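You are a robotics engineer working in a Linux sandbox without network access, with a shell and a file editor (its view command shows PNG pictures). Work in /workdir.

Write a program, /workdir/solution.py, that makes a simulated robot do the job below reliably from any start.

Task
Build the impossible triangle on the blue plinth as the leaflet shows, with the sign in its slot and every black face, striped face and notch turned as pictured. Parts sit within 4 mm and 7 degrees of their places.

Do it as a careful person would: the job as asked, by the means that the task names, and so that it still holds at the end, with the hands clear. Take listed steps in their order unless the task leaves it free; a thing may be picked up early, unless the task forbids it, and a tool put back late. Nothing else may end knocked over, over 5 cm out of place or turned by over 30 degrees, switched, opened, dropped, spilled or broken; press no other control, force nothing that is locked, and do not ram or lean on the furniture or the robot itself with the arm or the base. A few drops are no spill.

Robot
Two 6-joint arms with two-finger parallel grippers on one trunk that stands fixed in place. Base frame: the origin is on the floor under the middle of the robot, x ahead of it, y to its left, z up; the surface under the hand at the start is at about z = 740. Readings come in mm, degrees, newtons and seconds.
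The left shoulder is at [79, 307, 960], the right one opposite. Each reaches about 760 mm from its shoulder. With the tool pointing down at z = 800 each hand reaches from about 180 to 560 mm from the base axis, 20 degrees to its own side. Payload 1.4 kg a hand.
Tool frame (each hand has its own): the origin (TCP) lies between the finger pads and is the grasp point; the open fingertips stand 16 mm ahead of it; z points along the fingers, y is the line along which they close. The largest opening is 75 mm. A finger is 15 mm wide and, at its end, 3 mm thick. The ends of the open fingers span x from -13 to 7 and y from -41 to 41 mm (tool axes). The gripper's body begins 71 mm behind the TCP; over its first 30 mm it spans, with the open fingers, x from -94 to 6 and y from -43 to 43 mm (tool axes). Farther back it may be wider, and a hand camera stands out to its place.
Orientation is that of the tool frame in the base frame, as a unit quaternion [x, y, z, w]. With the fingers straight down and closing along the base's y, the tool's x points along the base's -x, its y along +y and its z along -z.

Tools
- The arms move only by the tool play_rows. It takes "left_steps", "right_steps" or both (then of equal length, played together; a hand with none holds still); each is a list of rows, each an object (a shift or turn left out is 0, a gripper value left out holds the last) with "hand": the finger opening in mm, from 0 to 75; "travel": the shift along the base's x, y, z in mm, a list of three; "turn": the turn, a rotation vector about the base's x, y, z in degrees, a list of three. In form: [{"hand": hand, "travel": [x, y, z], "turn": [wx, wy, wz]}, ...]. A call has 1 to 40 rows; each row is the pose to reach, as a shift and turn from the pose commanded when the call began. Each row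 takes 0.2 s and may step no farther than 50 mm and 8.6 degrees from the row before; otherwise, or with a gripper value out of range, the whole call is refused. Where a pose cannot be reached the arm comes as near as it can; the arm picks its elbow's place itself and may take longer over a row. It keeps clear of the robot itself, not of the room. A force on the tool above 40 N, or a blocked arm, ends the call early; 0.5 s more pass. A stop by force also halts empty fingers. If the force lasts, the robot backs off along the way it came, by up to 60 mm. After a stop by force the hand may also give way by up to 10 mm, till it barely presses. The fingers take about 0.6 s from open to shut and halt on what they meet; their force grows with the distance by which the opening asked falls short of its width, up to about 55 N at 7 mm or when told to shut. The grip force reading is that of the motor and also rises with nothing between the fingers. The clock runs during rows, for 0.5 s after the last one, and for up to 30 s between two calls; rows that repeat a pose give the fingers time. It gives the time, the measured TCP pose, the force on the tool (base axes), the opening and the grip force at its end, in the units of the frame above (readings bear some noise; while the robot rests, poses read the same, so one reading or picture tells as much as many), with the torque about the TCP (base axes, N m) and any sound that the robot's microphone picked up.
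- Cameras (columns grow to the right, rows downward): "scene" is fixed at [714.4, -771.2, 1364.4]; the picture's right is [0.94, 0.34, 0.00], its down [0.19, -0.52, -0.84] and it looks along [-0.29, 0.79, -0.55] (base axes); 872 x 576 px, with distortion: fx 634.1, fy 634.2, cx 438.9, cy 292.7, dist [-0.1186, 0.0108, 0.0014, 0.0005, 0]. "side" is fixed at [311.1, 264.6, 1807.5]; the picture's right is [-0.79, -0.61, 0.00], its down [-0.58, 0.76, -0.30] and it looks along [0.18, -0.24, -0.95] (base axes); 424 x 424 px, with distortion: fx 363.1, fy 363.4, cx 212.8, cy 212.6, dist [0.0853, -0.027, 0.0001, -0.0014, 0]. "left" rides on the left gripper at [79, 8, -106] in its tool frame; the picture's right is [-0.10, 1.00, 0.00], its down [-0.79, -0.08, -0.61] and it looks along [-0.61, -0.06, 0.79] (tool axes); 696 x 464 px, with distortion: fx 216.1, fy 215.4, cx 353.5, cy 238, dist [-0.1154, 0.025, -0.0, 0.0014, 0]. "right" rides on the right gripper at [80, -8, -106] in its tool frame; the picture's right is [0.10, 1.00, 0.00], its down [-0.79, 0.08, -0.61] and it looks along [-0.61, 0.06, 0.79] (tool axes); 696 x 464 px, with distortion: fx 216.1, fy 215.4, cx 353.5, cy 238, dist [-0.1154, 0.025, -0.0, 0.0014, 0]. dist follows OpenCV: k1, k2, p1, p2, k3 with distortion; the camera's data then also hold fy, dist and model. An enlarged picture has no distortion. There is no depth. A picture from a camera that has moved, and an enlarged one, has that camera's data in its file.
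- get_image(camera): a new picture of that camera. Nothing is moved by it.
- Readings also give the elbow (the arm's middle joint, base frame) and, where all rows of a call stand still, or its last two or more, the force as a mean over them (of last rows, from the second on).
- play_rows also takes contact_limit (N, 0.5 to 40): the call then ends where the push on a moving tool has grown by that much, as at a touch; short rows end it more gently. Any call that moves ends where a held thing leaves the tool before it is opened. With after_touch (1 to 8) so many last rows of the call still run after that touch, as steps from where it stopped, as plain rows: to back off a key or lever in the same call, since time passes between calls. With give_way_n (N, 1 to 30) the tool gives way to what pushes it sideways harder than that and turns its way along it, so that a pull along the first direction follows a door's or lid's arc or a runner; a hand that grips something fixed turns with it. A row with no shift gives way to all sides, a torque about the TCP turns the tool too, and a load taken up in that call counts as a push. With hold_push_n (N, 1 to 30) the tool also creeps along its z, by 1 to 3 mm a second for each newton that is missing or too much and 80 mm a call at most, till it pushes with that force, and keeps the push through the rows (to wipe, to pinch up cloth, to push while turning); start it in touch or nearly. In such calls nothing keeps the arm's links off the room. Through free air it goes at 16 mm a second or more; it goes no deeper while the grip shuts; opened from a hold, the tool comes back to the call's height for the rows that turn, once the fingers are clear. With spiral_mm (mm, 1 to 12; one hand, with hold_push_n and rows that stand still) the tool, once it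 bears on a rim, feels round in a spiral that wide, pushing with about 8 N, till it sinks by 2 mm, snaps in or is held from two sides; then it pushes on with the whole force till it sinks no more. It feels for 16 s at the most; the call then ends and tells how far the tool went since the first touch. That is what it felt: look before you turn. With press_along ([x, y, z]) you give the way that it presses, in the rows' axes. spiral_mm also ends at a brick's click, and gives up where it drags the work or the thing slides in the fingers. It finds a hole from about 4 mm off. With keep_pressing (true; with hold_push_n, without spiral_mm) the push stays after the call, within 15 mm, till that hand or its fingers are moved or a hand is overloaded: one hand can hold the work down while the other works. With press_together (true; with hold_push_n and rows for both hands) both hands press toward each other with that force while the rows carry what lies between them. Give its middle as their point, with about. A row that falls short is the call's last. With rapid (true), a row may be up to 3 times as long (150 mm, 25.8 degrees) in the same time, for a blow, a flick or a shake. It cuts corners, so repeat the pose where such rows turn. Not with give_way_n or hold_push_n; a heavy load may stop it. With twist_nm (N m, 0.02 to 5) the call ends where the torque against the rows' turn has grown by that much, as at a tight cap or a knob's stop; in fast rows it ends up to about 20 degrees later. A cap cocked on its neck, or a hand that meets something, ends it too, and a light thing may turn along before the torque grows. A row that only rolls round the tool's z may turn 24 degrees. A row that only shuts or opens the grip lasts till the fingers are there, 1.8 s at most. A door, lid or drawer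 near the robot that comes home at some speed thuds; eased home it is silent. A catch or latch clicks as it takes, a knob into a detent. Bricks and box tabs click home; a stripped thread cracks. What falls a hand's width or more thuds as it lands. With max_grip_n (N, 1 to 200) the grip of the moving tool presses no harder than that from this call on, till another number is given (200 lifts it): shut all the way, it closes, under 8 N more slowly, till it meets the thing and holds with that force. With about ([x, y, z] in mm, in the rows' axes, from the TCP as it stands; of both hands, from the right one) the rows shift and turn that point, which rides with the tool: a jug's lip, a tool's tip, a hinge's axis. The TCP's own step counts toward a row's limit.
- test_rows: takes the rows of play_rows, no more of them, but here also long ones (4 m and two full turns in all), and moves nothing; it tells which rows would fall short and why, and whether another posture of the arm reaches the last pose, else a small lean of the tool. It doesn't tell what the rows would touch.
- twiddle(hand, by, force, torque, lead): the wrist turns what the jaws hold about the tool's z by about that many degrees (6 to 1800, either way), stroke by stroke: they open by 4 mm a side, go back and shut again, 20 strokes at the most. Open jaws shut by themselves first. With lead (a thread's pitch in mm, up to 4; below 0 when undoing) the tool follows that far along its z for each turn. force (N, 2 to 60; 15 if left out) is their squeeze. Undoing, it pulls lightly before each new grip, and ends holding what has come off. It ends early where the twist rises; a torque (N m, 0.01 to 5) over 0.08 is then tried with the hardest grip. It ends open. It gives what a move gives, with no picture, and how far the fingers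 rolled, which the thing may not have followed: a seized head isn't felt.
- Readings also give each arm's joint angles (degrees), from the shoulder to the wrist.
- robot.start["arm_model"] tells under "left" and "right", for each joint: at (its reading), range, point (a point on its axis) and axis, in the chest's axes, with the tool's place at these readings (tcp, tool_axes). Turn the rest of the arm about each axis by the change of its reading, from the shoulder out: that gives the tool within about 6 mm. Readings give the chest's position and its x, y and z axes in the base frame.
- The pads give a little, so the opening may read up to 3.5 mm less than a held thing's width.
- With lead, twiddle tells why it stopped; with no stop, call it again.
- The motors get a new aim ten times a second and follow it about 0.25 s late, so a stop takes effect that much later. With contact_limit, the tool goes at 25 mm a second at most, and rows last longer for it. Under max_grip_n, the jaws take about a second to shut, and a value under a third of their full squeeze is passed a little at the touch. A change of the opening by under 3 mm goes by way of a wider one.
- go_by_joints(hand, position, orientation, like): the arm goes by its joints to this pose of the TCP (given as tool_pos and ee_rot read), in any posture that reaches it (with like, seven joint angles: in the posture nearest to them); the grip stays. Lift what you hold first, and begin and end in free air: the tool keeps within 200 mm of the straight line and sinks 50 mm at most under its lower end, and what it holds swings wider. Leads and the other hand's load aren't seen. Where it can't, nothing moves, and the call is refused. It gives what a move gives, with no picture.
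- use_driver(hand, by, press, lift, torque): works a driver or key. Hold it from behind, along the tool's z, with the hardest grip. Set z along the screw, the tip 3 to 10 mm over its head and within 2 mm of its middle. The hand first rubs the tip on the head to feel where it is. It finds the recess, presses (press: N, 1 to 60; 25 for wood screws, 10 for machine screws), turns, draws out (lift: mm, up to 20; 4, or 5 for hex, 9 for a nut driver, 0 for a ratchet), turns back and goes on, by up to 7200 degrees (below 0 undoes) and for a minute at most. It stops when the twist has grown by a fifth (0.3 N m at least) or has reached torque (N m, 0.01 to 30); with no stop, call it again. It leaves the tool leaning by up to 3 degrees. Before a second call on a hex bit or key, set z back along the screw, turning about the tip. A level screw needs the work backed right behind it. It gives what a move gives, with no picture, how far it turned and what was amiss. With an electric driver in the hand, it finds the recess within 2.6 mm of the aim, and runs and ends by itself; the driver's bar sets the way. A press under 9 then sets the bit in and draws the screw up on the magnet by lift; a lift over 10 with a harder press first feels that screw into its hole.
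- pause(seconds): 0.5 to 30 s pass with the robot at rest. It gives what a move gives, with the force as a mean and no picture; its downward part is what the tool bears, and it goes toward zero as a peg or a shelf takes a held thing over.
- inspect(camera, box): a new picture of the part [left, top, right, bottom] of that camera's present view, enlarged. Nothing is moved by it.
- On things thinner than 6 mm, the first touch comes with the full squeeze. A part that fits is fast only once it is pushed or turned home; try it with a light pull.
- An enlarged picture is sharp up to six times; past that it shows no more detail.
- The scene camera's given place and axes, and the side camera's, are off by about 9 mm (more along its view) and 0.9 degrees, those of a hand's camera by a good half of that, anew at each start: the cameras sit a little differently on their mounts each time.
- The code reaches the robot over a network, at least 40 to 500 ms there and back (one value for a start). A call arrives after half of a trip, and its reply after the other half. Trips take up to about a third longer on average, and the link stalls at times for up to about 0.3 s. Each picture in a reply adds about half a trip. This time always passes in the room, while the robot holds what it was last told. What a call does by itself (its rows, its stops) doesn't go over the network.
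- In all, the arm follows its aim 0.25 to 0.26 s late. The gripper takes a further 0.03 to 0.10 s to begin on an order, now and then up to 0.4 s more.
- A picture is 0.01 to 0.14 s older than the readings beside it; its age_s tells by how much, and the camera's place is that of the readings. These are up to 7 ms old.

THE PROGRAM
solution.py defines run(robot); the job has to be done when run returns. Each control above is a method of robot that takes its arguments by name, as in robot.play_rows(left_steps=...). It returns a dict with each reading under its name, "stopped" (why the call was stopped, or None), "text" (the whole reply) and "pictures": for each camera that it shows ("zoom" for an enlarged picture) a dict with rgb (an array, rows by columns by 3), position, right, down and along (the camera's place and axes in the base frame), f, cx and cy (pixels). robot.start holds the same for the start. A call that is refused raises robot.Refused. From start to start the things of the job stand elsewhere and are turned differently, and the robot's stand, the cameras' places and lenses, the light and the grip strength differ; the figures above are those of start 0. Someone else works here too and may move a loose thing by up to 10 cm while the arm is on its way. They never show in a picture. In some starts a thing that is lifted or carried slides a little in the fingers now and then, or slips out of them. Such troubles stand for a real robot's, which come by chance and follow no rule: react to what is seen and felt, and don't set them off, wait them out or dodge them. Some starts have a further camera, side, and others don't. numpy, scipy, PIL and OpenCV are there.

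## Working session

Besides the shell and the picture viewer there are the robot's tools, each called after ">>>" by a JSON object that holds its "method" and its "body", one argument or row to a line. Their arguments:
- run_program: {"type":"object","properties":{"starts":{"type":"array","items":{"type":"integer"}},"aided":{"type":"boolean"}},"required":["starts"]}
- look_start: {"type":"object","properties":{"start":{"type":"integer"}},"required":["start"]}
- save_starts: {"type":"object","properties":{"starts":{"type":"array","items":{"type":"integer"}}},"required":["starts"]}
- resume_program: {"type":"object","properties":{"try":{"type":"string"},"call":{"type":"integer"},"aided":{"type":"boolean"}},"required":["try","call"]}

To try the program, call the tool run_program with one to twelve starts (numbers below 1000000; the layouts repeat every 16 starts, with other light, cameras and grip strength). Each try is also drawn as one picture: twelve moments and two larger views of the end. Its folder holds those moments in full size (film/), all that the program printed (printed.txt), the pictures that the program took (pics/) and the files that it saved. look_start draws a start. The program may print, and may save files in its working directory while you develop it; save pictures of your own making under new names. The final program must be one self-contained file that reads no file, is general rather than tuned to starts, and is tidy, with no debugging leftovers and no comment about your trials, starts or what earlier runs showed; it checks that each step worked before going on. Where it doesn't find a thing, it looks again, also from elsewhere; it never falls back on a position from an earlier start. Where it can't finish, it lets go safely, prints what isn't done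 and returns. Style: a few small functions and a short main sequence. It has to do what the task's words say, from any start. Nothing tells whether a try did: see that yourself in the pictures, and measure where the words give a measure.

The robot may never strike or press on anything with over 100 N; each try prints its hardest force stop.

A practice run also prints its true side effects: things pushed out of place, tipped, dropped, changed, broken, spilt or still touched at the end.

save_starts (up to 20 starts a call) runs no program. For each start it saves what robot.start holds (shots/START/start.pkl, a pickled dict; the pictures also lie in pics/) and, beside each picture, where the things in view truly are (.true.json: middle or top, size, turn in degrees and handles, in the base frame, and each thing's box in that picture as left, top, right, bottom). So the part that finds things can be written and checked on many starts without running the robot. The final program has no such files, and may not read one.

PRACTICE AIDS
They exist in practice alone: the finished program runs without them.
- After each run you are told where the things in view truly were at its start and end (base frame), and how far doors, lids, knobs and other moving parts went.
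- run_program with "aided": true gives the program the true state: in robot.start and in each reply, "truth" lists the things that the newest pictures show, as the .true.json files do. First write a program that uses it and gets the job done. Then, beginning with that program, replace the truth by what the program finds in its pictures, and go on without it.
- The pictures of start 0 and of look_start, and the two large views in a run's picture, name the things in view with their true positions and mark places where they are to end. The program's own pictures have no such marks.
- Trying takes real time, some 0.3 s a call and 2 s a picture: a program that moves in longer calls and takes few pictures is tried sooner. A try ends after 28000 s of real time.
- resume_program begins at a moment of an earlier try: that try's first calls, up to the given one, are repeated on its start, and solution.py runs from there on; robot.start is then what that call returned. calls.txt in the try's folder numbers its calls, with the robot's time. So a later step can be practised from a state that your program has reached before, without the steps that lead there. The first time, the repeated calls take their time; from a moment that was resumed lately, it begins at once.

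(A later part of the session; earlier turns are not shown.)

```bash
cd /workdir && cat src/70_skills.py; cat src/50_arm.py
```

```text
# ---------------------------------------------------------------- picking and plugging

def measure(arm, part, others, spread=(1., 2.5), wrong_turns=()):
    """A part's pose on its board or in the hand, from an enlarged picture."""
    view = arm.close_up(part.pose @ pose(-8 * Z), (64, 64, 72))
    others = hand_solids(arm.width, arm.pose) + others
    fit, *rivals = (part.fit(view, others, spread, turn) for turn in (0, *wrong_turns))
    if fit.share < .6 and part.owner is arm:
        slipped = part.fit_slipped(view, others)
        if slipped.share > .7 and slipped.score > max(fit.score, 0) + 20:
            fit = slipped
    if fit.share < .4 or any(rival.score > fit.score + 25 for rival in rivals):
        raise Trouble(f"the {part.kind.name} is not as it should be")
    return inv(part.owner.pose) @ fit.pose


def steer(arm, board, goal, tolerance):
    """Brings the hand by sight to a pose over a board."""
    for _ in range(4):
        if arm.spare([board.pose @ goal])[0] < -2 * tolerance:
            raise Trouble(f"the {arm.name} arm does not reach far enough")
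        arm.ease(board.pose @ goal)
        arm.look(board)
        miss = gap(arm.pose, board.pose @ goal) * [1, 1, .7, 1, 1, 1]
        if within(miss, tolerance, tolerance):
            return
    if not within(miss, 2 * tolerance, 2 * tolerance):
        raise Trouble(f"the {arm.name} hand does not get to its place")


def take_hold(grasp):
    """Brings the hand round a part and shuts it."""
    arm, part, board = grasp.arm, grasp.part, grasp.part.owner
    arm.opening = grasp.width + SPARE_OPENING
    arm.travel(raised(part.pose @ grasp.hold, 85))
    arm.look(board)
    steer(arm, board, raised(part.local @ grasp.hold, 48), 5)
    seen = measure(arm, part, board.solids(without=part), wrong_turns=[90])
    if not within(gap(part.local, seen), 3, 6):
        part.local = seen
    steer(arm, board, raised(part.local @ grasp.hold, HEADROOM * isinstance(board, Ground)), 2.5)
    if np.ptp(moved(part.pose, part.kind.corners)[:, 2]) < 2 * HEADROOM:
        arm.push([part.pose @ grasp.hold], -Z)
    arm.grip(0)
    if abs(arm.width - grasp.width) > 3:
        raise Trouble(f"the fingers missed the {part.kind.name}")
    arm.look(board, part)


def pick(grasp):
    arm, part = grasp.arm, grasp.part
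    take_hold(grasp)
    part.grasp = grasp
    part.pass_to(arm, inv(arm.pose) @ part.pose)
    arm.push([raised(arm.pose, height) for height in (25, 65)])


def let_go(arm):
    crowded = arm.pose[2, 3] < BOARD_TOP + 50
    arm.grip(min(arm.width + SPARE_OPENING, 75) if crowded else 75)
    arm.glide([raised(arm.pose, 55)], 12)


def set_down(part, ground, seat):
    """Lays a held part on the table."""
    arm = part.owner
    arm.travel(raised(ground.pose @ seat @ inv(part.local), 60))
    with contextlib.suppress(Trouble):
        part.local = measure(arm, part, [], [2., 4.])
    tool = ground.pose @ seat @ inv(part.local)
    arm.ease(raised(tool, 25))
    arm.push([raised(tool, HEADROOM / 2)], rows=6)
    part.pass_to(ground, seat)
    let_go(arm)


def push_clear(arm, part):
    """Pushes a part that lies too close to something into the open, with the shut fingertips."""
    ground = part.owner
    first, last = inv(ground.pose) @ plan_stroke(arm, part)
    arm.opening = 0
    arm.travel(raised(ground.pose @ first, 70))
    arm.look(ground)
    steer(arm, ground, raised(first, 45), 3)
    arm.ease(raised(ground.pose @ first, HEADROOM))
    arm.push(ground.pose @ [first, last], -Z, rows=8)
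    arm.push([raised(arm.pose, 45)])


class Plugging:
    """Dips a corner of the held plug into its hole, slides it to the hole's corner, rights it and presses."""

    def __init__(self, part, board, seat, towards):
        self.arm, self.part, self.board, self.signs = part.owner, part, board, np.append(towards, 1)
        self.mouth = seat @ pose((HOLE_DEPTH - part.kind.foot) * Z)
        self.below = board.parts_at(raised(self.mouth, -16))
        self.size = part.kind.plug[:2]
        self.corner = np.append(towards * self.size / 2, 0)
        self.tilt = 18 / np.cbrt(self.size) + self.mouth[2, 3] / 25
        self.short = -.5 - np.minimum(self.size, 26) / 3.5

    def tool(self, offset, height, tilt):
        """The hand over the board, with the plug's corner so far from the hole's and with that share of the tilt."""
        towards = self.signs[:2]
        tipped = pose(self.corner + (*(towards * offset), height), np.cross(Z, (*(towards * self.tilt * tilt), 0)))
        return self.mouth @ tipped @ pose(self.part.kind.foot * Z - self.corner) @ inv(self.part.local)

    def push(self, *stages, **options):
        """Each stage has an offset, a height, a share of the tilt, and a force towards the corner and upwards."""
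        forces = [(self.board.pose @ self.mouth)[:3, :3] @ (self.signs * stage[3]) for stage in stages]
        self.arm.push([self.board.pose @ self.tool(*stage[:3]) for stage in stages], forces, **options)

    def look(self):
        """How far the plug's leading edge is from the hole's corner, and how high its lowest corner stands."""
        view, mouth = self.arm.look(self.board), self.board.pose @ self.mouth
        self.part.local = measure(self.arm, self.part, self.board.solids(), [.3, .6])
        for part in self.below:
            mouth = part.fit(view, self.arm.solids(), [.8, 3.5]).pose @ inv(part.pose) @ mouth
        local = inv(mouth) @ self.part.pose @ pose(-self.part.kind.foot * Z)
        *offset, height = (moved(local, self.corner[None])[0] - self.corner) * self.signs
        return offset - min(height, 0) * local[:2, 2] * self.signs[:2], height

    def land(self):
        steer(self.arm, self.board, self.tool(self.short, 52, 1), 6)
        self.part.local = measure(self.arm, self.part, self.board.solids(), [1., 2.])
        steer(self.arm, self.board, self.tool(self.short, 7, 1), 2.5)
        self.push((self.short, -1, 1, 0), (self.short, -1, 1, -2 * Z), rows=3, shake=.8)

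    def slide(self):
        for turn in range(4):
            offset, height = self.look()
            there = offset > -(.75 + .5 * turn + (height < -2.5)) * np.minimum(1, 24 / self.size)
            if (offset > 2.5 + self.size / 16).any() or (offset < -self.size).any() or turn == 3 and not there.all():
                return False
            if there.all() and height < -.5:
                return True
            self.push((0, -2, 1, (*np.where(there, .7, 1.5 + .4 * turn), -2.5 - (height > 0))), rows=5)
        return False

    def press(self):
        self.push((0, -4, 1, (1.3, 1.3, -3)), (0, -10, -.1, (.7, .7, -4)), (0, -14, -.3, -6 * Z), (0, -14, .2, -6 * Z),
                  (0, -14, 0, -2 * Z), rows=3, fade=4)
        return self.look()[1] < -8


def plug_in(part, board, seat):
    arm, seats = part.owner, seat @ part.kind.symmetries
    seat = seats[arm.spare(board.pose @ seats @ inv(part.local)).argmax()]
    arm.travel(raised(board.pose @ seat @ inv(part.local), 90))
    part.local = measure(arm, part, [], [2., 4.])
    arm.look(board)
    ways = [Plugging(part, board, seat, np.array(towards)) for towards in itertools.product((-1, 1), repeat=2)]
    merits = ease_of(arm, board.pose @ [way.tool(0, 0, 1) for way in ways], arm.width, board.solids())
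    for _ in range(4):
        way = ways[merits.argmax()]
        merits[merits.argmax()] -= 1
        way.land()
        if way.slide() and way.press():
            part.pass_to(board, seat)
            return let_go(arm)
        arm.push([raised(arm.pose, 45)])
        part.local = measure(arm, part, board.solids(), [2., 4.])
    raise Trouble(f"the {part.kind.name} does not go in")


def drag(grasp, goal):
    """Slides a board by a part that stands in it."""
    arm, board = grasp.arm, grasp.part.owner
    take_hold(grasp)
    hold, lead = inv(board.pose) @ arm.pose, np.zeros(6)
    for _ in range(4):
        last_seen = inv(board.pose) @ arm.pose
        arm.push([nudged(goal @ hold, lead)], -Z, rows=8, shake=.5)
        board.pose = levelled(arm.pose, last_seen)
        arm.look(board, grasp.part)
        if within(gap(board.pose, goal), 12, 12):
            break
        lead += np.clip(gap(board.pose @ hold, goal @ hold), -25, 25)
    arm.push([board.pose @ hold], -2 * Z, fade=6, shake=.8)
    let_go(arm)
TRAVEL_HEIGHT = TABLE + 200
AHEAD = np.array([-1.02, -1.05, 1.02, .3])
MOST_BIAS = np.array([25, 25, 9])
STIFFNESS = np.array([80, 80, 80, 10, 10, 10]) * 1000 * np.radians(1) ** 2
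SHAKE = np.array([.7, 1.2, .8, 1.1, 1.1, 1.1])


class Arm(Camera):
    """An arm with its hand and camera. Its pose is the reading, put right by what the camera saw."""

    def __init__(self, robot, name):
        super().__init__(robot, name)
        self.chain, self.parts, self.bias, self.lag = Chain(robot.start, name), [], np.zeros(6), np.zeros(6)
        self.shoulder = self.chain.points[0]
        self.take(robot.start)
        self.aim, self.opening, self.travelled, self.parked = self.read, 75, True, False
        self.given_mount = self.mount = inv(self.read) @ camera_pose(self.lens)

    @property
    def pose(self):
        return nudged(self.read, self.bias)

    def take(self, reply):
        turn = Rotation.from_quat(reply[self.name + "_ee_rot"]).as_rotvec(degrees=True)
        self.read = pose(reply[self.name + "_tool_pos"], turn)
        self.width = reply[self.name + "_gripper_width"]

    def solids(self):
        return hand_solids(self.width, self.pose) + solids_of(self.parts)

    def spare(self, tools):
        return self.chain.spare(nudged(np.array(tools), -self.bias))

    def play(self, aims):
        """Commands these poses, one a row."""
        for first in range(0, len(aims), 40):
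            some = np.array(aims[first:first + 40])
            rows = [{"travel": step[:3].tolist(), "turn": step[3:].tolist(), "hand": float(self.opening)}
                    for step in gap(self.aim, some)]
            reply = self.call("play_rows", **{self.name + "_steps": rows})
            self.take(reply)
            short = any("out of reach" in key for key in reply) and not within(gap(self.read, some[-1]), 15, 8)
            if reply["stopped"] or short:
                self.aim = self.read
                raise Trouble(f"the {self.name} arm was stopped: {reply['stopped'] or 'out of reach'}")
            self.aim = some[-1]

    def grip(self, opening):
        self.opening = opening
        self.play([self.aim] * 3)

    def path(self, goals, pace, rows=1, forces=0):
        """The commands that lead straight through these poses, with these forces (N) at the held part's foot."""
        angles = self.chain.solve(nudged(np.array(goals), self.lag - self.bias))[0]
        tools, rates = self.chain.forward(angles)
        foot = sum((moved(part.local, -part.kind.foot * Z[None])[0] for part in self.parts), np.zeros(3))
        forces = np.broadcast_to(forces, (len(goals), 3))
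        loads = np.hstack([forces, np.radians(np.cross(tools[:, :3, :3] @ foot, forces))])
        aims = [self.aim]
        for aim in self.chain.forward(self.chain.bent(angles + (loads[:, None] @ rates)[:, 0] / STIFFNESS))[0]:
            way = gap(aims[-1], aim)
            count = max(rows, int(max(norm(way[:3]), 5.5 * norm(way[3:])) / pace) + 1)
            aims += list(nudged(aims[-1], np.linspace(way / count, way, count)))
        return aims[1:]

    def glide(self, goals, pace=20):
        aims = self.path(goals, pace)
        self.play(aims + aims[-1:])

    def push(self, goals, forces=0, rows=4, fade=2, shake=.6):
        """Aims at these poses while shaking the joints a little, so that their friction lets go."""
        aims = self.path(goals, 10, rows, forces)
        angles = self.chain.solve(np.array(aims + aims[-1:] * fade))[0]
        wiggles = SHAKE * list(itertools.product((-1, 1), repeat=6))
        wiggle = wiggles[norm(wiggles @ self.chain.forward(angles)[1][-1].T * [1, 1, 1, 2, 2, 2], axis=1).argmin()]
        left = np.arange(len(angles))[::-1]
        angles += np.outer(np.clip((left - 1) / fade, 0, 1) * (-1) ** left * shake, wiggle)
        self.play(self.chain.forward(angles)[0])

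    def ease(self, goal):
        """Goes through free air to within a millimetre or two, and notes how far it trails its command."""
        self.push([goal], rows=2, fade=7, shake=1.)
        lag = gap(self.read, self.aim)
        if min(norm(lag[:3]), norm((lag - self.lag)[:3])) > 14:
            raise Trouble(f"something is in the way of the {self.name} hand")
        self.lag += .7 * (lag - self.lag)

    def travel(self, goal):
        """Goes up, across by the joints, and gently down to a pose."""
        ends = np.array([self.pose, goal])
        ends[:, 2, 3] = np.maximum(ends[:, 2, 3], TRAVEL_HEIGHT)
        start, end = self.chain.solve(nudged(ends, -self.bias))[0]
        shares = (1 - np.cos(np.linspace(0, np.pi, int(np.abs(end - start).max() / 8) + 4))) / 2
        across = nudged(self.chain.forward(start + np.outer(shares, end - start))[0], self.bias)
        self.travelled, self.parked = True, False
        aims = self.path([*across, *nudged(ends[1], np.linspace(0, gap(ends[1], goal), 6)[1:])], 40)
        self.play(aims + aims[-1:] * 3)
        self.lag += .5 * (gap(self.read, self.aim) - self.lag)

    def park(self):
        """Goes to its own side, from where its camera overlooks the table."""
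        if not self.parked:
            x, y, _ = self.shoulder
            self.travel(leaning(0, 20, (x + 230, 1.3 * y, TRAVEL_HEIGHT + 60)))
            self.parked = True

    def place(self, picture=None):
        if picture:
            self.read = camera_pose(picture) @ inv(self.given_mount)
        return self.pose @ self.mount

    def view_ahead(self):
        return self.view(AHEAD * self.lens["f"] + 2 * [self.lens["cx"], self.lens["cy"]])

    def calibrate(self):
        """Finds from the fingers in its picture where the camera truly sits on the hand."""
        view = self.view_ahead()
        fit = best_fit(view, finger_marks(self.width), [], self.pose, [], np.repeat([6, .4], 3), view.eye, 5)
        if fit.share < .5:
            raise Trouble(f"the {self.name} camera does not show the fingers")
        self.mount = inv(fit.pose) @ self.place()

    def look(self, board, gripped=None):
        """Finds a board in a new picture. It lies level, which tells the hand's true height and lean."""
        view = board.view_by(self)
        fit = best_fit(view, board.marks(gripped), board.solids(np.eye(4)), board.pose, self.solids(),
                       np.repeat(board.SPREAD, 3), view.eye, 12)
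        shifted = norm(gap(board.pose, fit.pose)[:2]) > board.LEEWAY + MOST_BIAS[0] * self.travelled
        if fit.share < .55 or fit.found < board.FEWEST_MARKS or shifted:
            raise Trouble(f"the {board.pattern.name} is not where it was")
        over_board = inv(fit.pose) @ self.pose
        bias = gap(self.read, board.pose @ over_board)
        bias[PLANAR] = np.clip(bias[PLANAR], -MOST_BIAS, MOST_BIAS) if self.travelled else self.bias[PLANAR]
        board.pose = levelled(nudged(self.read, bias), over_board, board.pose[2, 3])
        self.bias, self.travelled = gap(self.read, board.pose @ over_board), False
        view.move_to(self.place())
        return view
```

```bash
cd /workdir && dev/L 041_start135 'FALLEN|STROKE|DRAWN|PRINT Tr' | cut -c1-220 | head -50; cat dev/drop.py; cat dev/first.py; cat dev/resume.py; cat dev/hooks.py | head -150
```

```text
 53 c31 p17 PRINT Trouble: fake drop worked build build add_part pick
 88 c52 p31 FALLEN [617.9 255.9 756.0] peg [0.0 1.0 -0.0] y [-0.0 0.0 1.0]
 88 c52 p31 STROKE left [-12.9 -48.3] [623.9 309.1 753.9] [0.5 -0.2 -0.9]
 132 c54 p32 PRINT Trouble: the fallen part is not where it was worked build build add_part next_move push_clear look
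 227 c87 p54 FALLEN [635.4 203.6 756.0] peg [0.0 1.0 -0.0] y [-0.0 0.0 1.0]
 227 c87 p54 STROKE left [25.0 43.3] [612.0 173.4 753.9] [0.5 0.2 -0.9]
 277 c96 p57 DRAWN [626.7 213.5 788.5]
 277 c96 p57 PRINT Trouble: no hand can bring the socket cube to its place worked build build add_part next_move plan_move best_grasp
 476 c149 p94 FALLEN [634.6 205.4 756.0] peg [0.1 1.0 0.0] y [-0.0 -0.0 1.0]
 476 c149 p94 STROKE left [12.9 -48.3] [613.7 258.2 753.9] [0.5 -0.2 -0.9]
 549 c158 p97 DRAWN [615.4 217.1 788.6]
 549 c158 p97 PRINT Trouble: no hand can bring the socket cube to its place worked build build add_part next_move plan_move best_grasp
 641 c190 p118 FALLEN [638.5 185.9 756.0] peg [0.1 1.0 0.0] y [-0.0 -0.0 1.0]
 641 c190 p118 STROKE left [0.0 -50.0] [630.9 240.9 753.9] [0.5 -0.2 -0.9]
 690 c199 p121 DRAWN [623.2 203.9 790.1]
 690 c199 p121 PRINT Trouble: no hand can bring the socket cube to its place worked build build add_part next_move plan_move best_grasp
 767 c226 p139 FALLEN [678.7 167.1 756.0] peg [-0.1 1.0 -0.0] y [-0.0 0.0 1.0]
 801 c227 p139 PRINT Trouble: no hand gets at the socket cube worked build build add_part next_move push_clear plan_stroke
 1166 c312 p205 FALLEN None
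 1320 c381 p239 PRINT Trouble: fake drop worked build build add_part pick
 1358 c401 p252 FALLEN [432.6 434.7 756.0] peg [-0.8 -0.6 0.0] y [-0.6 0.8 -0.0]
 1358 c401 p252 PRINT Trouble: the parts in sight are not those of the kit worked build build survey
 1401 c419 p265 FALLEN [432.1 432.8 756.0] peg [-0.8 -0.6 -0.0] y [-0.6 0.8 -0.0]
# ======== fake drops
class DR: done=set(); rng=None; todo=None; lists=[[0,1],[1,2],[1,2],[1,8,9],[1,2,3]]
_pick=pick
def pick(g):
    _pick(g);k=DR.todo[0];arm=g.arm
    if k in DR.done or k==8: return
    DR.done.add(k);r=DR.rng;a=r.uniform(0,6.3);d=r.uniform(12,45)*np.array([np.cos(a),np.sin(a),0])
    t=np.append(r.uniform(0,15)*Z,r.uniform(-14,14,3));goal=nudged(pose(d)@arm.pose,t)
    if arm.spare([goal])[0]<0: d=-d;goal=nudged(pose(d)@arm.pose,t)
    arm.glide([goal],10);arm.grip(arm.width+20);arm.glide([raised(arm.pose,40)]);arm.grip(0)
    log('DROPPED',g.part.kind.name,d[:2]);raise Trouble('fake drop')
_build=build
def build(bench,todo):
    if DR.todo is None:
        h=int(abs(bench.arms[0].robot.start['right_tool_pos'][1])*10+bench.arms[0].lens['f']*100);DR.rng=np.random.default_rng(h)
        todo[:]=DR.lists[h%len(DR.lists)];DR.todo=todo;log('TODO',todo)
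    _build(bench,todo)
TRIES_A_STEP=6
_build=build
def build(bench,todo):
    del todo[1:];_build(bench,todo)
TRIES_A_STEP=4
import json
_run2=run
def run(robot):
    st=dict(robot.start);st.setdefault('arm_model',json.loads('{"left": {"at": [-20.19, 6.25, 0.0, 102.15, 71.63, 90.49, -20.02], "range": [[-148.0, 173.0], [-88.0, 118.0], [0.0, 0.0], [2.0, 175.0], [-88.0, 88.0], [2.0, 178.0], [-118.0, 118.0]], "point": [[60.0, 300.0, -40.9], [78.8, 306.9, 0.0], [78.8, 306.9, 0.0], [105.8, 316.8, 262.4], [341.7, 403.5, 242.0], [378.8, 417.2, 168.0], [341.6, 403.8, 132.7]], "axis": [[0.0, 0.0, -1.0], [-0.3451, 0.9386, 0.0], [0.0, 0.0, 0.0], [-0.3451, 0.9386, 0.0], [-0.3451, 0.9386, 0.0], [0.9386, 0.3451, -0.0004], [0.0034, -0.0079, 1.0]], "slides": [false, false, false, false, false, false, false], "tcp": [297.1, 404.7, 1.9], "tool_axes": [[-1.0, -0.003, 0.0033], [-0.003, 1.0, 0.0079], [-0.0034, 0.0079, -1.0]]}, "right": {"at": [5.94, 0.02, 0.0, 108.52, 71.57, 89.58, 5.94], "range": [[-148.0, 173.0], [-88.0, 118.0], [0.0, 0.0], [2.0, 175.0], [-88.0, 88.0], [2.0, 178.0], [-118.0, 118.0]], "point": [[60.0, -300.0, -40.9], [79.9, -297.9, 0.0], [79.9, -297.9, 0.0], [80.0, -297.9, 264.0], [330.0, -271.9, 243.0], [369.2, -267.9, 168.9], [329.8, -271.7, 133.7]], "axis": [[0.0, 0.0, 1.0], [-0.1034, 0.9946, 0.0], [0.0, 0.0, 0.0], [-0.1034, 0.9946, 0.0], [-0.1034, 0.9946, 0.0], [-0.9946, -0.1034, 0.0019], [-0.0027, 0.0072, -1.0]], "slides": [false, false, false, false, false, false, false], "tcp": [285.4, -270.7, 2.8], "tool_axes": [[-1.0, 0.0001, 0.0027], [0.0001, 1.0, 0.0072], [-0.0027, 0.0072, -1.0]]}}'));st['pictures']={}
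    for c in('scene','left','right'): r=robot.get_image(camera=c);st['pictures'].update(r['pictures'])
    class R:
        start=st
        def __getattr__(s,k): return getattr(robot,k)
    _run2(R())
# ======== development hooks
import sys, pickle, time, traceback, os
np.set_printoptions(precision=1, suppress=True, linewidth=220, floatmode='fixed', sign=' ')
class DBG: t=0; n=0; f=None; truth=None; pics=0; robot=None; elbow={}; ids=[]
def log(*a):
    if DBG.f is None: DBG.f=open('log.txt','w')
    print('%5.0f c%-3d p%-3d'%(DBG.t,DBG.n,DBG.pics),*a,file=DBG.f,flush=True)
KN={'plain cube':PLAIN,'socket cube':SOCKET,'notched cube':NOTCHED,'title sign':TITLE}
class Spy:
    def __init__(s,r): s.r=r;s.start=r.start;s.Refused=r.Refused
    def __getattr__(s,k):
        def f(**kw):
            r=getattr(s.r,k)(**kw);DBG.n+=1;DBG.t=r.get('time',DBG.t)
            DBG.elbow.update({a:r[a+'_joint angles'][3] for a in('left','right') if a+'_joint angles' in r})
            if 'truth' in r: DBG.truth=r['truth']
            for key in r:
                if 'reach' in key: log('STOPPED',key[:10],r[key],r['left_joint angles'],r['right_joint angles'],r['left_tool_pos'])
            if r.get('stopped'): log('STOPPED',r['stopped'])
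            for l in r.get('text','').split('\n'):
                if any(w in l.lower() for w in('sound','thud','click','heard')): log('SOUND',l[:200])
            for name,p in (r.get('pictures') or {}).items():
                DBG.pics+=1;os.makedirs('d',exist_ok=True);q=dict(p);q['rgb']=cv2.imencode('.jpg',np.asarray(p['rgb']),[1,93])[1];pickle.dump(q,open(f'd/{DBG.pics:03d}.pic','wb'))
            return r
        return f
def _dump(view,marks,own,frame,others,f):
    os.makedirs('d',exist_ok=True)
    with open(f'd/{DBG.pics:03d}.fit','ab') as o: pickle.dump(dict(eye=view.eye,axes=view.axes,marks=placed(in_sight(view,marks,own,f.pose,others),f.pose).astype('f4'),frame=frame,pose=f.pose,found=f.found,shown=f.shown,n=len(marks),others=[(s.corners,a) for s,a in others]),o)
_best_fit=best_fit
def best_fit(view,marks,own,frame,others,spread,pivot=None,reach=8,rounds=4):
    f=_best_fit(view,marks,own,frame,others,spread,pivot,reach,rounds)
    if rounds==1: return f
    _dump(view,marks,own,frame,others,f)
    log('    fit',len(marks),f.found,f.shown,'%.2f'%f.share,gap(frame,f.pose))
    return f
def after(owner,name,fn):
    old=owner[name] if isinstance(owner,dict) else getattr(owner,name)
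    def new(*a,**k):
        r=old(*a,**k);fn(r,*a,**k);return r
    owner.__setitem__(name,new) if isinstance(owner,dict) else setattr(owner,name,new)
def _note(r,w):
    arm=w.arm;t=gap(np.eye(4),inv(w.board.pose@w.mouth)@w.part.pose)[3:];q=arm.chain.solve(np.array([arm.read,arm.aim]))[0]
    log('  ',sys._getframe(2).f_code.co_name.ljust(6),'c',np.append(*r),'tilt',np.array([t[1]*w.signs[0],-t[0]*w.signs[1],t[2]]),'dq',(q[1]-q[0])[:5],'elb %.0f'%DBG.elbow.get(arm.name,0))
after(Plugging,'look',_note)
def _way(r,w):
    d=w.mouth[:3,:3]@(w.signs*[1,1,0]);z=w.tool(0,0,0)[:3,0]
    log('  WAY',w.signs[:2],'outward %.0f'%(-d[:2]@z[:2]/norm(z[:2])))
after(Plugging,'land',_way)
after(globals(),'take_hold',lambda r,g:log('  held',g.arm.width,gap(g.arm.pose,g.part.pose@g.hold)))
after(globals(),'drag',lambda r,g,goal:log('dragged',g.part.owner.pattern.name,gap(g.part.owner.pose,goal),g.part.owner.pose[:2,3]))
after(globals(),'steer',lambda r,a,b,goal,t:log('  steer',t,gap(a.pose,b.pose@goal),'lag',a.lag[:3]))
after(globals(),'best_grasp',lambda g,arms,part,m:log('GRASP',g.part.kind.name,g.arm.name,'merit %.1f'%m.max(),'head',HEADINGS[g.choice[1]],'lean',LEANS[g.choice[1]],'w',g.width,'short'*int(SHORT_BY[g.choice[1]]>0)))
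after(globals(),'plan_move',lambda r,b,*a:r[1] is b.plinth or log('DETOUR',r[1].pattern.name,(r[1].pose@r[2])[:3,3],'peg',-(r[1].pose@r[2])[:3,2]))
after(globals(),'plan_stroke',lambda r,a,p:log('STROKE',a.name,gap(*r)[:2],r[0][:3,3],r[0][:3,2]))
after(globals(),'push_clear',lambda r,a,p:log('DRAWN',a.pose[:3,3]))
_grip=Arm.grip
def _g(a,o):
    r=a.read;_grip(a,o)
    if o: log('  opened',gap(r,a.read))
Arm.grip=_g
after(globals(),'fit_any_turn',lambda f,v,m,own,spot,*o:log(' any',len(m),spot[0][:3,3],f.found,f.shown,'%.2f'%f.share,gap(np.eye(4),f.pose)))
after(Bench,'locate',lambda r,s,b:log('LOCATED',b.pattern.name,gap(np.eye(4),b.pose)[PLANAR]))
after(Bench,'take_stock',lambda r,s,b:log('STOCK',*sorted('%s(%.0f,%.0f,%.0f)'%(p.kind.name[:2],*gap(np.eye(4),p.local)[PLANAR]) for p in b.parts)))
after(Bench,'find_fallen',lambda r,s,k:log('FALLEN',*((r.pose[:3,3],'peg',-r.pose[:3,2],'y',r.pose[:3,1]) if r else [None])))
_fine=fine_fit
def fine_fit(view,marks,own,frame,others,*a,**k):
    f=_fine(view,marks,own,frame,others,*a,**k)
    if 'identify' in(sys._getframe(1).f_code.co_name,sys._getframe(2).f_code.co_name): DBG.ids.append('%d/%d'%(f.score,f.shown));_dump(view,marks,own,frame,others,f)
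    return f
def _id(r,v,b,c,o): log('  ident',*c[0][1:],*DBG.ids);DBG.ids.clear()
after(globals(),'identify',_id)
def true_survey(s,kind=None):
    if s.plinth.pose is not None: return s.stand_back()
    T=s.arms[0].robot.start['truth'];T=T if isinstance(T,list) else T['things']
    for a in s.arms: a.park();a.calibrate()
    for b,n in zip([s.plinth]+s.holders,('plinth','cube holder','sign holder')):
        t=[t for t in T if t['name']==n][0];b.pose=pose(np.add(t['centre'],12*Z),t['yaw']*Z);b.parts=[]
    for k,x,y,r in((PLAIN,35,-68,0),(PLAIN,-35,-68,90),(PLAIN,35,2,90),(SOCKET,-35,2,0),(PLAIN,35,69,0)): Part(k,s.holders[0],k.seated(x,y,0,r))
    for k,x,y,r in((PLAIN,35,-68,0),(PLAIN,-35,-68,0),(NOTCHED,35,2,0),(SOCKET,-35,2,90),(TITLE,0,69,0)): Part(k,s.holders[1],k.seated(x,y,0,r))
after(globals(),'measure',lambda r,a,p,*x,**k:log(*(('placed',) if sys._getframe(2).f_code.co_name=='add_part' else('    meas',)),gap(p.local,r)))
_print=print
def print(*a,**k):
    if 'file' not in k: log('PRINT',*a,*([f.name for f in traceback.extract_tb(a[-1].__traceback__) if f.name!='new'] if isinstance(a[-1],Exception) else []))
    _print(*a,**k)
def _cams(r,s,robot):
    k=int(robot.start['left_tool_pos'][0]*10)%3;s.cameras=(s.cameras,s.cameras[-1:],[])[k];log('CAMS',[c.name for c in s.cameras])
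after(Bench,'__init__',_cams)
_run=run
def run(robot):
    t=time.time()
    try: _run(Spy(robot));log('END');print('ran to end, robot time',DBG.t,'real %.0f cpu %.0f'%(time.time()-t,time.process_time()))
    except Exception as e: log(traceback.format_exc());print('EXC',repr(e)[:200],DBG.t)
```

```bash
cd /workdir && cat src/35_things.py; cat src/20_shapes.py; cat src/40_kin.py
```

```text
# ---------------------------------------------------------------- the things on the table

TABLE = 740
BOARD_TOP = TABLE + BOARD_HEIGHT
PLANAR = [0, 1, 5]
SLIPS = np.mgrid[-12:17:4, :1, -8:29:4, :1, -24:25:12, :1].reshape(6, -1).T
TRUNK = Solid(box_corners((130, 0, TABLE + 150), (80, 700, 300)))


def levelled(frame, over_board, height=BOARD_TOP):
    """The pose of a board that lies flat on the table, from that of something with a known pose over it."""
    turn = frame @ inv(over_board)
    level = pose(turn=np.degrees(np.arctan2(turn[1, 0] - turn[0, 1], turn[0, 0] + turn[1, 1])) * Z)
    return pose((*(frame - level @ over_board)[:2, 3], height)) @ level


class Part:
    """A loose part, with its pose on the board or in the hand that has it."""

    def __init__(self, kind, owner, local):
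        self.kind, self.owner, self.local = kind, owner, local
        self.origin, self.grasp = (owner, local), None
        owner.parts.append(self)

    @property
    def pose(self):
        return self.owner.pose @ self.local

    def solids(self, frame=None):
        return self.kind.solids(self.pose if frame is None else frame)

    def pass_to(self, owner, local):
        self.owner.parts.remove(self)
        self.owner, self.local = owner, local
        owner.parts.append(self)

    def fit(self, view, others, spread, turn=0):
        pivot = (self.owner.pose @ (self.local[:, 3] * [1, 1, 0, 1]))[:3]
        return best_fit(view, self.kind.marks, self.kind.solids(), self.pose @ pose(turn=turn * Z), others,
                        np.repeat(spread, 3), pivot, reach=4)

    def fit_slipped(self, view, others):
        """Its best fit out of all the poses that it can slide and turn to between the fingers."""
        return best_of(fine_fit(view, self.kind.marks, self.kind.solids(), frame, others, np.repeat([3., 6], 3))
                       for frame in self.owner.pose @ nudged(self.local, SLIPS))


class Board:
    """The plinth or a holder, with the parts that stand in it."""
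    FEWEST_MARKS, SPREAD, LEEWAY = 40, (6, 2.5), 150

    def __init__(self, pattern):
        self.pattern, self.pose, self.home, self.parts = pattern, None, None, []

    def solids(self, frame=None, without=None):
        frame = self.pose if frame is None else frame
        return [(self.pattern.slab, frame)] + [solid for part in self.parts if part is not without
                                               for solid in part.solids(frame @ part.local)]

    def view_by(self, arm):
        return arm.view_ahead()

    def distance(self, spot):
        return self.pattern.slab.heights(moved(inv(self.pose), np.array([[*spot[:2], BOARD_TOP]]))).max()

    def parts_at(self, seat):
        return [part for part in self.parts if norm(gap(part.local, seat)[:3]) < 20]

    def marks(self, without=None):
        firm = [part for part in self.parts if part is not without and part.local[2, 3] < part.kind.foot]
        return np.vstack([self.pattern.marks] + [placed(part.kind.marks[::2], part.local) for part in firm])


class Ground(Board):
    """The table round a part that lies loose. That part, and a board beside it, show where it is."""
    FEWEST_MARKS, SPREAD, LEEWAY = 20, (9, 1.2), 25

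    def __init__(self, spot, boards, beside=()):
        super().__init__(TABLE_TOP)
        self.pose = pose((*spot[:2], TABLE))
        self.around = [(solid, inv(self.pose) @ at) for solid, at in [*solids_of(boards), (TRUNK, np.eye(4))]]
        self.landmarks = [placed(board.marks(), inv(self.pose) @ board.pose) for board in beside]

    def solids(self, frame=None, without=None):
        frame = self.pose if frame is None else frame
        return super().solids(frame, without) + [(solid, frame @ at) for solid, at in self.around]

    def view_by(self, arm):
        return arm.close_up(self.parts[0].pose, (110, 110, 60))

    def marks(self, without=None):
        return np.vstack(self.landmarks + [placed(part.kind.marks, part.local) for part in self.parts])


def solids_of(things):
    return [solid for thing in things for solid in thing.solids()]
# ---------------------------------------------------------------- what the kit and the hand look like
# A mark is a point on an edge that shows in pictures. Its rows are: the point, the way along the
# edge, the way across it, a normal that has to face the eye, a normal that has to face away (or
# zero), and the mix of red, green and blue that rises across it. The way across is as long as the
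# free room to the next such edge.

POINT, ALONG, ACROSS, FRONT, BACK, TINT = range(6)
LIGHTER = np.array([.3, .4, .3])
LESS_BLUE = np.array([.9, 0, -.6])
LESS_BROWN = np.array([-.7, 0, 1.])
LESS_YELLOW = np.array([-.5, -.4, .9])

BOARD_HEIGHT = 24
BOARD_SIDE = 22
HOLE_DEPTH = 14
PLAY = .8
CUBE = np.array([32., 32, 32])
PEG = np.array([12., 12, 26])
SIGN = np.array([50., 6, 36])
PRINT_BORDER = .8
HEADINGS, LEANS, SHORT_BY = (grid.ravel() for grid in np.mgrid[0:360:90, -180:180:5, 0:8:7])


def edge(start, end, across, front, tint, back=(0, 0, 0), spacing=4., room=50.):
    start, end = np.asarray(start, float), np.asarray(end, float)
    length = norm(end - start)
    count = max(1, round(length / spacing))
    return np.array([[start + (end - start) * (i + 1) / (count + 1), (end - start) / length,
                      across / norm(across) * room, front, back, tint] for i in range(count)])


def outline(centre, size, normal, tint, rim=0, spacing=4.):
    """Marks round a rectangle; rim is 1 for its edges against the background, -1 for the others."""
    u, v = (axis * size / 2 for axis in (X, Y, Z) if axis @ normal == 0)
    return np.vstack([edge(centre + a - b, centre + a + b, a, normal, tint, rim * a / norm(a), spacing)
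                      for a, b in ((u, v), (-u, v), (v, u), (-v, u))])


def silhouette(centre, size, tint, spacing=4.):
    return np.vstack([outline(centre + n * size / 2, size, n, tint, 1, spacing) for n in (X, Y, Z, -X, -Y, -Z)])


def cube_marks():
    stripes = [edge((x + side * .85, 16 * face, -18), (x + side * .85, 16 * face, 18), side * X, face * Y,
                    LIGHTER, spacing=12, room=3.7)
               for x in 3.72 * np.arange(-3.5, 4) for side in (-1, 1) for face in (-1, 1)]
    peg = silhouette(-29 * Z, PEG, LESS_BLUE, 3)
    return np.vstack(stripes + [silhouette(0 * Z, CUBE, LIGHTER), peg[peg[:, POINT, 2] < -17], TOP_FACE, UNDERSIDE])


def notched_marks():
    marks = cube_marks()
    uncut = marks[:, POINT, 2] < marks[:, POINT, 0] + 11
    rim = np.array([(4, 15, 16), (4, -4, 16), (-8, -4, 16), (4, -16, 16)])
    return np.vstack([marks[uncut]] + [edge(a, b, np.cross(b - a, Z), Z, -Z, spacing=2) for a, b in zip(rim, rim[1:])])


def sign_marks():
    """Its outline, and the groove and the top edge on its ends, which tell its pose when it is seen end on."""
    contour = [edge(a, b, front + back, front, LESS_YELLOW, back, np.sqrt(norm(b - a)) / 2.2)
               for a, b, normals in Solid(CHAMFERED_PLATE).edges for front, back in (normals, normals[::-1])]
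    return np.vstack(contour + [edge((25 * end, -3, z), (25 * end, 3, z), way * Z, end * X, LIGHTER, spacing=1, room=9)
                                for end in (-1, 1) for z, way in ((-4, -1), (17.6, 1))])


class Kind:
    """A kind of loose part. Its plug ends `foot` under its origin. Its holds are poses of the hand that aim
    at the point `grip` over its origin, from `depth` away."""

    def __init__(self, name, pieces, marks, turns=(0, 180), grip=4, depth=0, body=CUBE, plug=PEG, foot=42):
        self.name, self.marks, self.body, self.plug, self.foot = name, marks, body, plug, foot
        self.holds = leaning(HEADINGS, LEANS, grip * Z) @ pose(np.outer(depth + SHORT_BY, -Z))
        self.pieces = [Solid(corners) for corners in pieces]
        self.corners = np.vstack(pieces)
        self.symmetries, self.yaws = pose(turn=np.outer(turns, Z)), range(0, 360 // len(turns), 90)

    def solids(self, frame=np.eye(4)):
        return [(solid, frame) for solid in self.pieces]

    def lying(self, frame, height=0):
        """That pose, let down till the part's lowest point is at this height."""
        return raised(frame, height - moved(frame, self.corners)[:, 2].min())

    def width(self, heading):
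        return self.body[0 if heading % 180 else 1]

    def seated(self, x, y, z=0, yaw=0):
        """Its pose in the hole whose mouth is at x, y, z."""
        return pose((x, y, z + self.foot - HOLE_DEPTH), yaw * Z)


TOP_FACE, UNDERSIDE = (outline(16 * normal, CUBE - 2 * PRINT_BORDER, normal, -LIGHTER) for normal in (Z, -Z))
BLOCK, STEM = box_corners(0, CUBE), box_corners(-29 * Z, PEG)
CUT_BLOCK = [c for c in BLOCK if c[2] < c[0] + 12] + [(x, y, x + 12) for x in (-16, 4) for y in (-16, 16)]
CHAMFERED_PLATE = [*box_corners(.6 * Z, SIGN - 1.2 * Z), *box_corners(0, SIGN - (2.4, 2.4, 0))]
SOME_CUBE = Kind("cube", [BLOCK, STEM], TOP_FACE)
PLAIN = Kind("plain cube", [BLOCK, STEM], cube_marks())
SOCKET = Kind("socket cube", [BLOCK, STEM], np.vstack([cube_marks(), outline(16 * Z, PEG + PLAY, Z, Z, spacing=2.5)]))
NOTCHED = Kind("notched cube", [CUT_BLOCK + [(-8, -4, 16), (-16, 4, 8)], STEM], notched_marks(),
               turns=(0,), grip=0)
TITLE = Kind("sign", [CHAMFERED_PLATE], sign_marks(), grip=8, depth=12, body=SIGN, plug=SIGN, foot=18)

FACES = pose(turn=[90 * X, -90 * X, 90 * Y, -90 * Y, 180 * X, 0 * X])

Step = collections.namedtuple("Step", "kind seat")
STEPS = [Step(kind, kind.seated(*place)) for kind, *place in (
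    (TITLE, 48, 66), (SOCKET, 66, -66), (PLAIN, -66, -66), (PLAIN, -66, 66), (PLAIN, -66, 22), (PLAIN, -66, -22),
    (PLAIN, -22, -66), (PLAIN, 22, -66), (SOCKET, 66, -66, 44), (NOTCHED, 66, -66, 88))]


class Pattern:
    """A kind of board; its origin is the middle of its top."""

    def __init__(self, name, size, tint, play, holes, slots=()):
        self.name, self.tint, self.holes = name, tint, holes
        self.size = np.array([*size, BOARD_SIDE])
        middle = -BOARD_SIDE / 2 * Z
        self.slab = Solid(box_corners(middle, self.size))
        mouths = [outline(np.array([x, y, 0]), plug + play, Z, LIGHTER, spacing=3.5)
                  for plug, places in ((PEG, holes), (SIGN, slots)) for x, y in places]
        self.marks = np.vstack(mouths + [silhouette(middle, self.size, tint, 6),
                                         outline(0 * Z, self.size, Z, -LIGHTER, -1, 9)])


PLINTH = Pattern("plinth", (184, 184), LESS_BLUE, PLAY,
                 [(-66, y) for y in (-66, -22, 22, 66)] + [(x, -66) for x in (-22, 22, 66)], [(48, 66)])
HOLDER = Pattern("holder", (124, 190), LESS_BROWN, 2, [(x, y) for y in (-68, 2) for x in (-35, 35)])
TABLE_TOP = Pattern("fallen part", (400, 400), LIGHTER, 0, [])
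HOLDER_SEATS = [[(PLAIN, 35, 69), (TITLE, 0, 69)]] + [[(kind, x, y) for kind in (PLAIN, SOCKET, NOTCHED)]
                                                      for x, y in HOLDER.holes]

# A finger, level by level from its tip: z, least x, and y of its inside and outside from the pad.
FINGER = np.array([(16, -5, 0, 3), (-13, -29, .5, 7.5), (-34, -50, 1, 16), (-54, -96, 2, 26), (-68, -96, 2, 26)])
FINGER_BACK = 7.5
FINGERS = {side: [Solid([(x, side * y, z) for z, least, *ys in levels for x in (least, FINGER_BACK) for y in ys])
                  for levels in zip(FINGER, FINGER[1:])] for side in (-1, 1)}
FINGER_OUTLINE = np.array([(-36.6, .9, -23.6), (-5.9, -.4, 12.8), (5.4, .2, 15.6),
                           (6.9, 2.3, 14.3), (7.5, 6.8, -13.6), (8.5, 16.5, -39)])
PALM = [Solid(box_corners((-45, 0, -79), (102, 88, 26))), Solid(box_corners((-54, 0, -135), (76, 58, 90)))]
CAMERA_BODY = Solid(moved(pose((86, 0, -116), -37.5 * Y), box_corners(0, (24, 40, 20))))


def hand_solids(opening, frame=np.eye(4)):
    """The hand's solids, without its camera, each with its pose."""
    fingers = [(solid, frame @ pose(side * opening / 2 * Y)) for side in FINGERS for solid in FINGERS[side]]
    return fingers + [(solid, frame) for solid in PALM]


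def finger_marks(opening):
    lines = {side: (FINGER_OUTLINE + opening / 2 * Y) * (1, side, 1) for side in (-1, 1)}
    return np.vstack([edge(a, b, across, X - Z, LIGHTER, spacing=2) for side, line in lines.items()
                      for a, b, across in zip(line, line[1:], (-side * Y, -side * Y, Z, side * Y, side * Y))])
# ---------------------------------------------------------------- the arms

class Chain:
    """An arm's six joints."""
    USED = [0, 1, 3, 4, 5, 6]
    MARGIN = 3
    EASY = np.array([0., 45, 65, 40, 90, 0])

    def __init__(self, start, side):
        model = start["arm_model"][side]
        axes, origin = np.array(start["chest axes"]), np.array(start["chest position"])
        self.at, self.range, points, directions = (np.array(model[key], float)[self.USED]
                                                   for key in ("at", "range", "point", "axis"))
        self.range += (self.MARGIN, -self.MARGIN)
        self.points, self.axes = points @ axes + origin, directions @ axes
        self.tool = pose(model["tcp"] @ axes + origin,
                         Rotation.from_matrix((model["tool_axes"] @ axes).T).as_rotvec(degrees=True))
        upper, fore = np.diff(self.points[1:4], axis=0)
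        self.length = norm(upper) + norm(fore)
        self.straight = self.at[2] - np.degrees(np.arccos(upper @ fore / norm(upper) / norm(fore)))

    def forward(self, angles):
        """The tool's poses, and how they change with each joint, for a stack of joint angles."""
        frame, lines = np.tile(np.eye(4), (len(angles), 1, 1)), []
        for point, axis, change in zip(self.points, self.axes, (angles - self.at).T):
            lines.append((frame[:, :3, :3] @ point + frame[:, :3, 3], frame[:, :3, :3] @ axis))
            frame = frame @ pose(point, np.outer(change, axis)) @ pose(-point)
        tool = frame @ self.tool
        return tool, np.stack([np.hstack([np.radians(np.cross(axis, tool[:, :3, 3] - point)), axis])
                               for point, axis in lines], -1)

    def solve(self, goals):
        """Joint angles that come nearest to a stack of tool poses, and by how much they miss."""
        angles, weight = np.tile(self.EASY, (len(goals), 1)), np.array([1, 1, 1, 3., 3, 3])
        for _ in range(18):
            tool, rates = self.forward(angles)
            miss, rates = gap(tool, goals) * weight, rates * weight[:, None]
            for _ in range(3):
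                back = rates.transpose(0, 2, 1)
                step = np.linalg.solve(back @ rates + .02 * np.eye(6), back @ miss[..., None])[..., 0]
                rates = rates * (self.bent(angles + np.sign(step)) != angles)[:, None]
            angles = self.bent(angles + step / np.maximum(1, np.abs(step).max(1, keepdims=True) / 30))
        return angles, norm(miss, axis=1)

    def bent(self, angles):
        """The nearest joint angles that are in range and don't stretch the elbow out."""
        return np.clip(angles, np.where(np.arange(6) == 2, self.straight + 14, self.range[:, 0]), self.range[:, 1])

    def spare(self, goals):
        """How much reach (mm) and joint travel (degrees) is left at each pose; below 0 if none."""
        angles, miss = self.solve(goals)
        stretch = self.length * (1 - np.cos(np.radians(angles[:, 2] - self.straight) / 2))
        travel = np.minimum(angles - self.range[:, 0], self.range[:, 1] - angles).min(1)
        return np.where(miss < 1, np.minimum(stretch, travel), -miss)
```

```bash
cd /workdir && dev/L 041_start138 'LOCATED' | head -6 | cut -c1-200; dev/L 041_start135 'LOCATED' | head -6 | cut -c1-200; cat dev/L; ls runs | tail -12; ls shots | tr '\n' ' '; grep -l STROKE runs/*/log.txt; cat src/10_geometry.py
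```

```text
 7 c6 p4 LOCATED plinth [587.6 10.9 -129.0]
 7 c8 p6 LOCATED holder [467.2 -207.6 -94.0]
 7 c10 p8 LOCATED holder [496.3 300.3 -79.7]
 78 c36 p19 LOCATED plinth [587.7 10.9 -129.0]
 78 c38 p21 LOCATED holder [467.9 -207.7 -94.0]
 78 c40 p23 LOCATED holder [497.3 300.1 -79.7]
 7 c6 p4 LOCATED plinth [549.5 57.1 -152.7]
 7 c8 p6 LOCATED holder [397.3 -221.8 -77.3]
 7 c10 p8 LOCATED holder [493.1 293.9 -117.5]
 60 c36 p19 LOCATED plinth [549.6 57.2 -152.7]
 60 c38 p21 LOCATED holder [396.5 -222.1 -77.3]
 60 c40 p23 LOCATED holder [492.0 293.1 -117.6]
#!/bin/bash
# compact log: L run [grep pattern]
grep -vE ' fit | meas ' /workdir/runs/$1/log.txt | grep -E "${2:-.}" | sed -E 's/ slip.*//; s/ +/ /g; s/\[ /[/g' | cut -c1-170
035_start8004
036_start8004
037_start115
038_start115
039_start115
040_start8004
041_start128
041_start129
041_start135
041_start136
041_start138
041_start142
0 1 10 11 12 13 14 15 2 3 4 5 6 7 8 8004 9 runs/036_start8004/log.txt
runs/037_start115/log.txt
runs/038_start115/log.txt
runs/039_start115/log.txt
runs/040_start8004/log.txt
runs/041_start135/log.txt
runs/041_start138/log.txt
"""Builds the impossible triangle on the blue plinth. Lengths are in mm, angles in degrees."""
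import collections
import contextlib
import functools
import itertools

import cv2
import numpy as np
from numpy.linalg import inv, norm
from scipy.optimize import linear_sum_assignment
from scipy.spatial import ConvexHull
from scipy.spatial.transform import Rotation

X, Y, Z = np.eye(3)


class Trouble(Exception):
    """A step did not work."""


# ---------------------------------------------------------------- poses and solids

def pose(position=(0, 0, 0), turn=(0, 0, 0)):
    """The 4 x 4 pose, or a stack of them, with this position and rotation vector."""
    position, turn = np.broadcast_arrays(np.asarray(position, float), np.asarray(turn, float))
    result = np.tile(np.eye(4), position.shape[:-1] + (1, 1))
    result[..., :3, :3] = Rotation.from_rotvec(np.radians(turn)).as_matrix()
    result[..., :3, 3] = position
    return result


def moved(frame, points):
    return points @ np.swapaxes(frame[..., :3, :3], -1, -2) + frame[..., None, :3, 3]


def gap(start, goal):
    """The shift and turn, in the outer axes, that lead from one pose to another."""
    turn = Rotation.from_matrix(goal[..., :3, :3] @ np.swapaxes(start[..., :3, :3], -1, -2))
    return np.concatenate([goal[..., :3, 3] - start[..., :3, 3], turn.as_rotvec(degrees=True)], -1)


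def nudged(frame, step):
    result = pose(turn=step[..., 3:]) @ frame
    result[..., :3, 3] = frame[..., :3, 3] + step[..., :3]
    return result


def raised(frame, height):
    return pose(height * Z) @ frame


def leaning(heading, lean, position=(0, 0, 0)):
    """The tool pointing down, then leaned towards a heading; the fingers close across the heading."""
    heading, lean = np.broadcast_arrays(heading, lean)
    return pose(position, heading[..., None] * Z) @ pose(turn=(180 - lean)[..., None] * Y)


def yaws(step):
    return pose(turn=np.outer(np.arange(0, 360, step), Z))


def within(step, shift, turn):
    return norm(step[:3]) < shift and norm(step[3:]) < turn


class Solid:
    """A convex body: its bounding planes, its edges with their faces' normals, and points along these."""

    def __init__(self, corners):
        hull = ConvexHull(corners)
        self.planes = np.unique(hull.equations.round(5), axis=0)
        self.corners = hull.points[hull.vertices]
        touching = np.abs(self.corners @ self.planes[:, :3].T + self.planes[:, 3]) < 0.01
        self.edges = [(*self.corners[[i, j]], self.planes[touching[i] & touching[j], :3])
                      for i, j in itertools.combinations(range(len(self.corners)), 2)
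                      if sum(touching[i] & touching[j]) > 1]
        self.points = np.vstack([np.linspace(a, b, int(norm(b - a) / 8) + 2) for a, b, _ in self.edges])

    def heights(self, points):
        return points @ self.planes[:, :3].T + self.planes[:, 3]

    def hides(self, eye, points, margin):
        near, far = self.heights(eye) - margin, self.heights(points) - margin
        crossing = near / np.where(near == far, 1e-9, near - far)
        enter = np.where(near > 0, crossing, 0).max(-1)
        leave = np.where(far > 0, crossing, 1).min(-1)
        return (enter < leave) & ~((near > 0) & (far > 0)).any(-1)


def box_corners(centre, size):
    return np.array(list(itertools.product((-.5, .5), repeat=3))) * size + centre


def clearance(frames, body, obstacles):
    """How near a body of solids comes to other solids, at each pose of a stack."""
    theirs = moved(inv(frames), np.vstack([moved(at, solid.points) for solid, at in obstacles]))
    mine = moved(frames, np.vstack([moved(at, solid.corners) for solid, at in body]))
    return np.min([solid.heights(moved(inv(at), points)).max(-1).min(-1)
                   for solids, points in ((body, theirs), (obstacles, mine)) for solid, at in solids], 0)
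```

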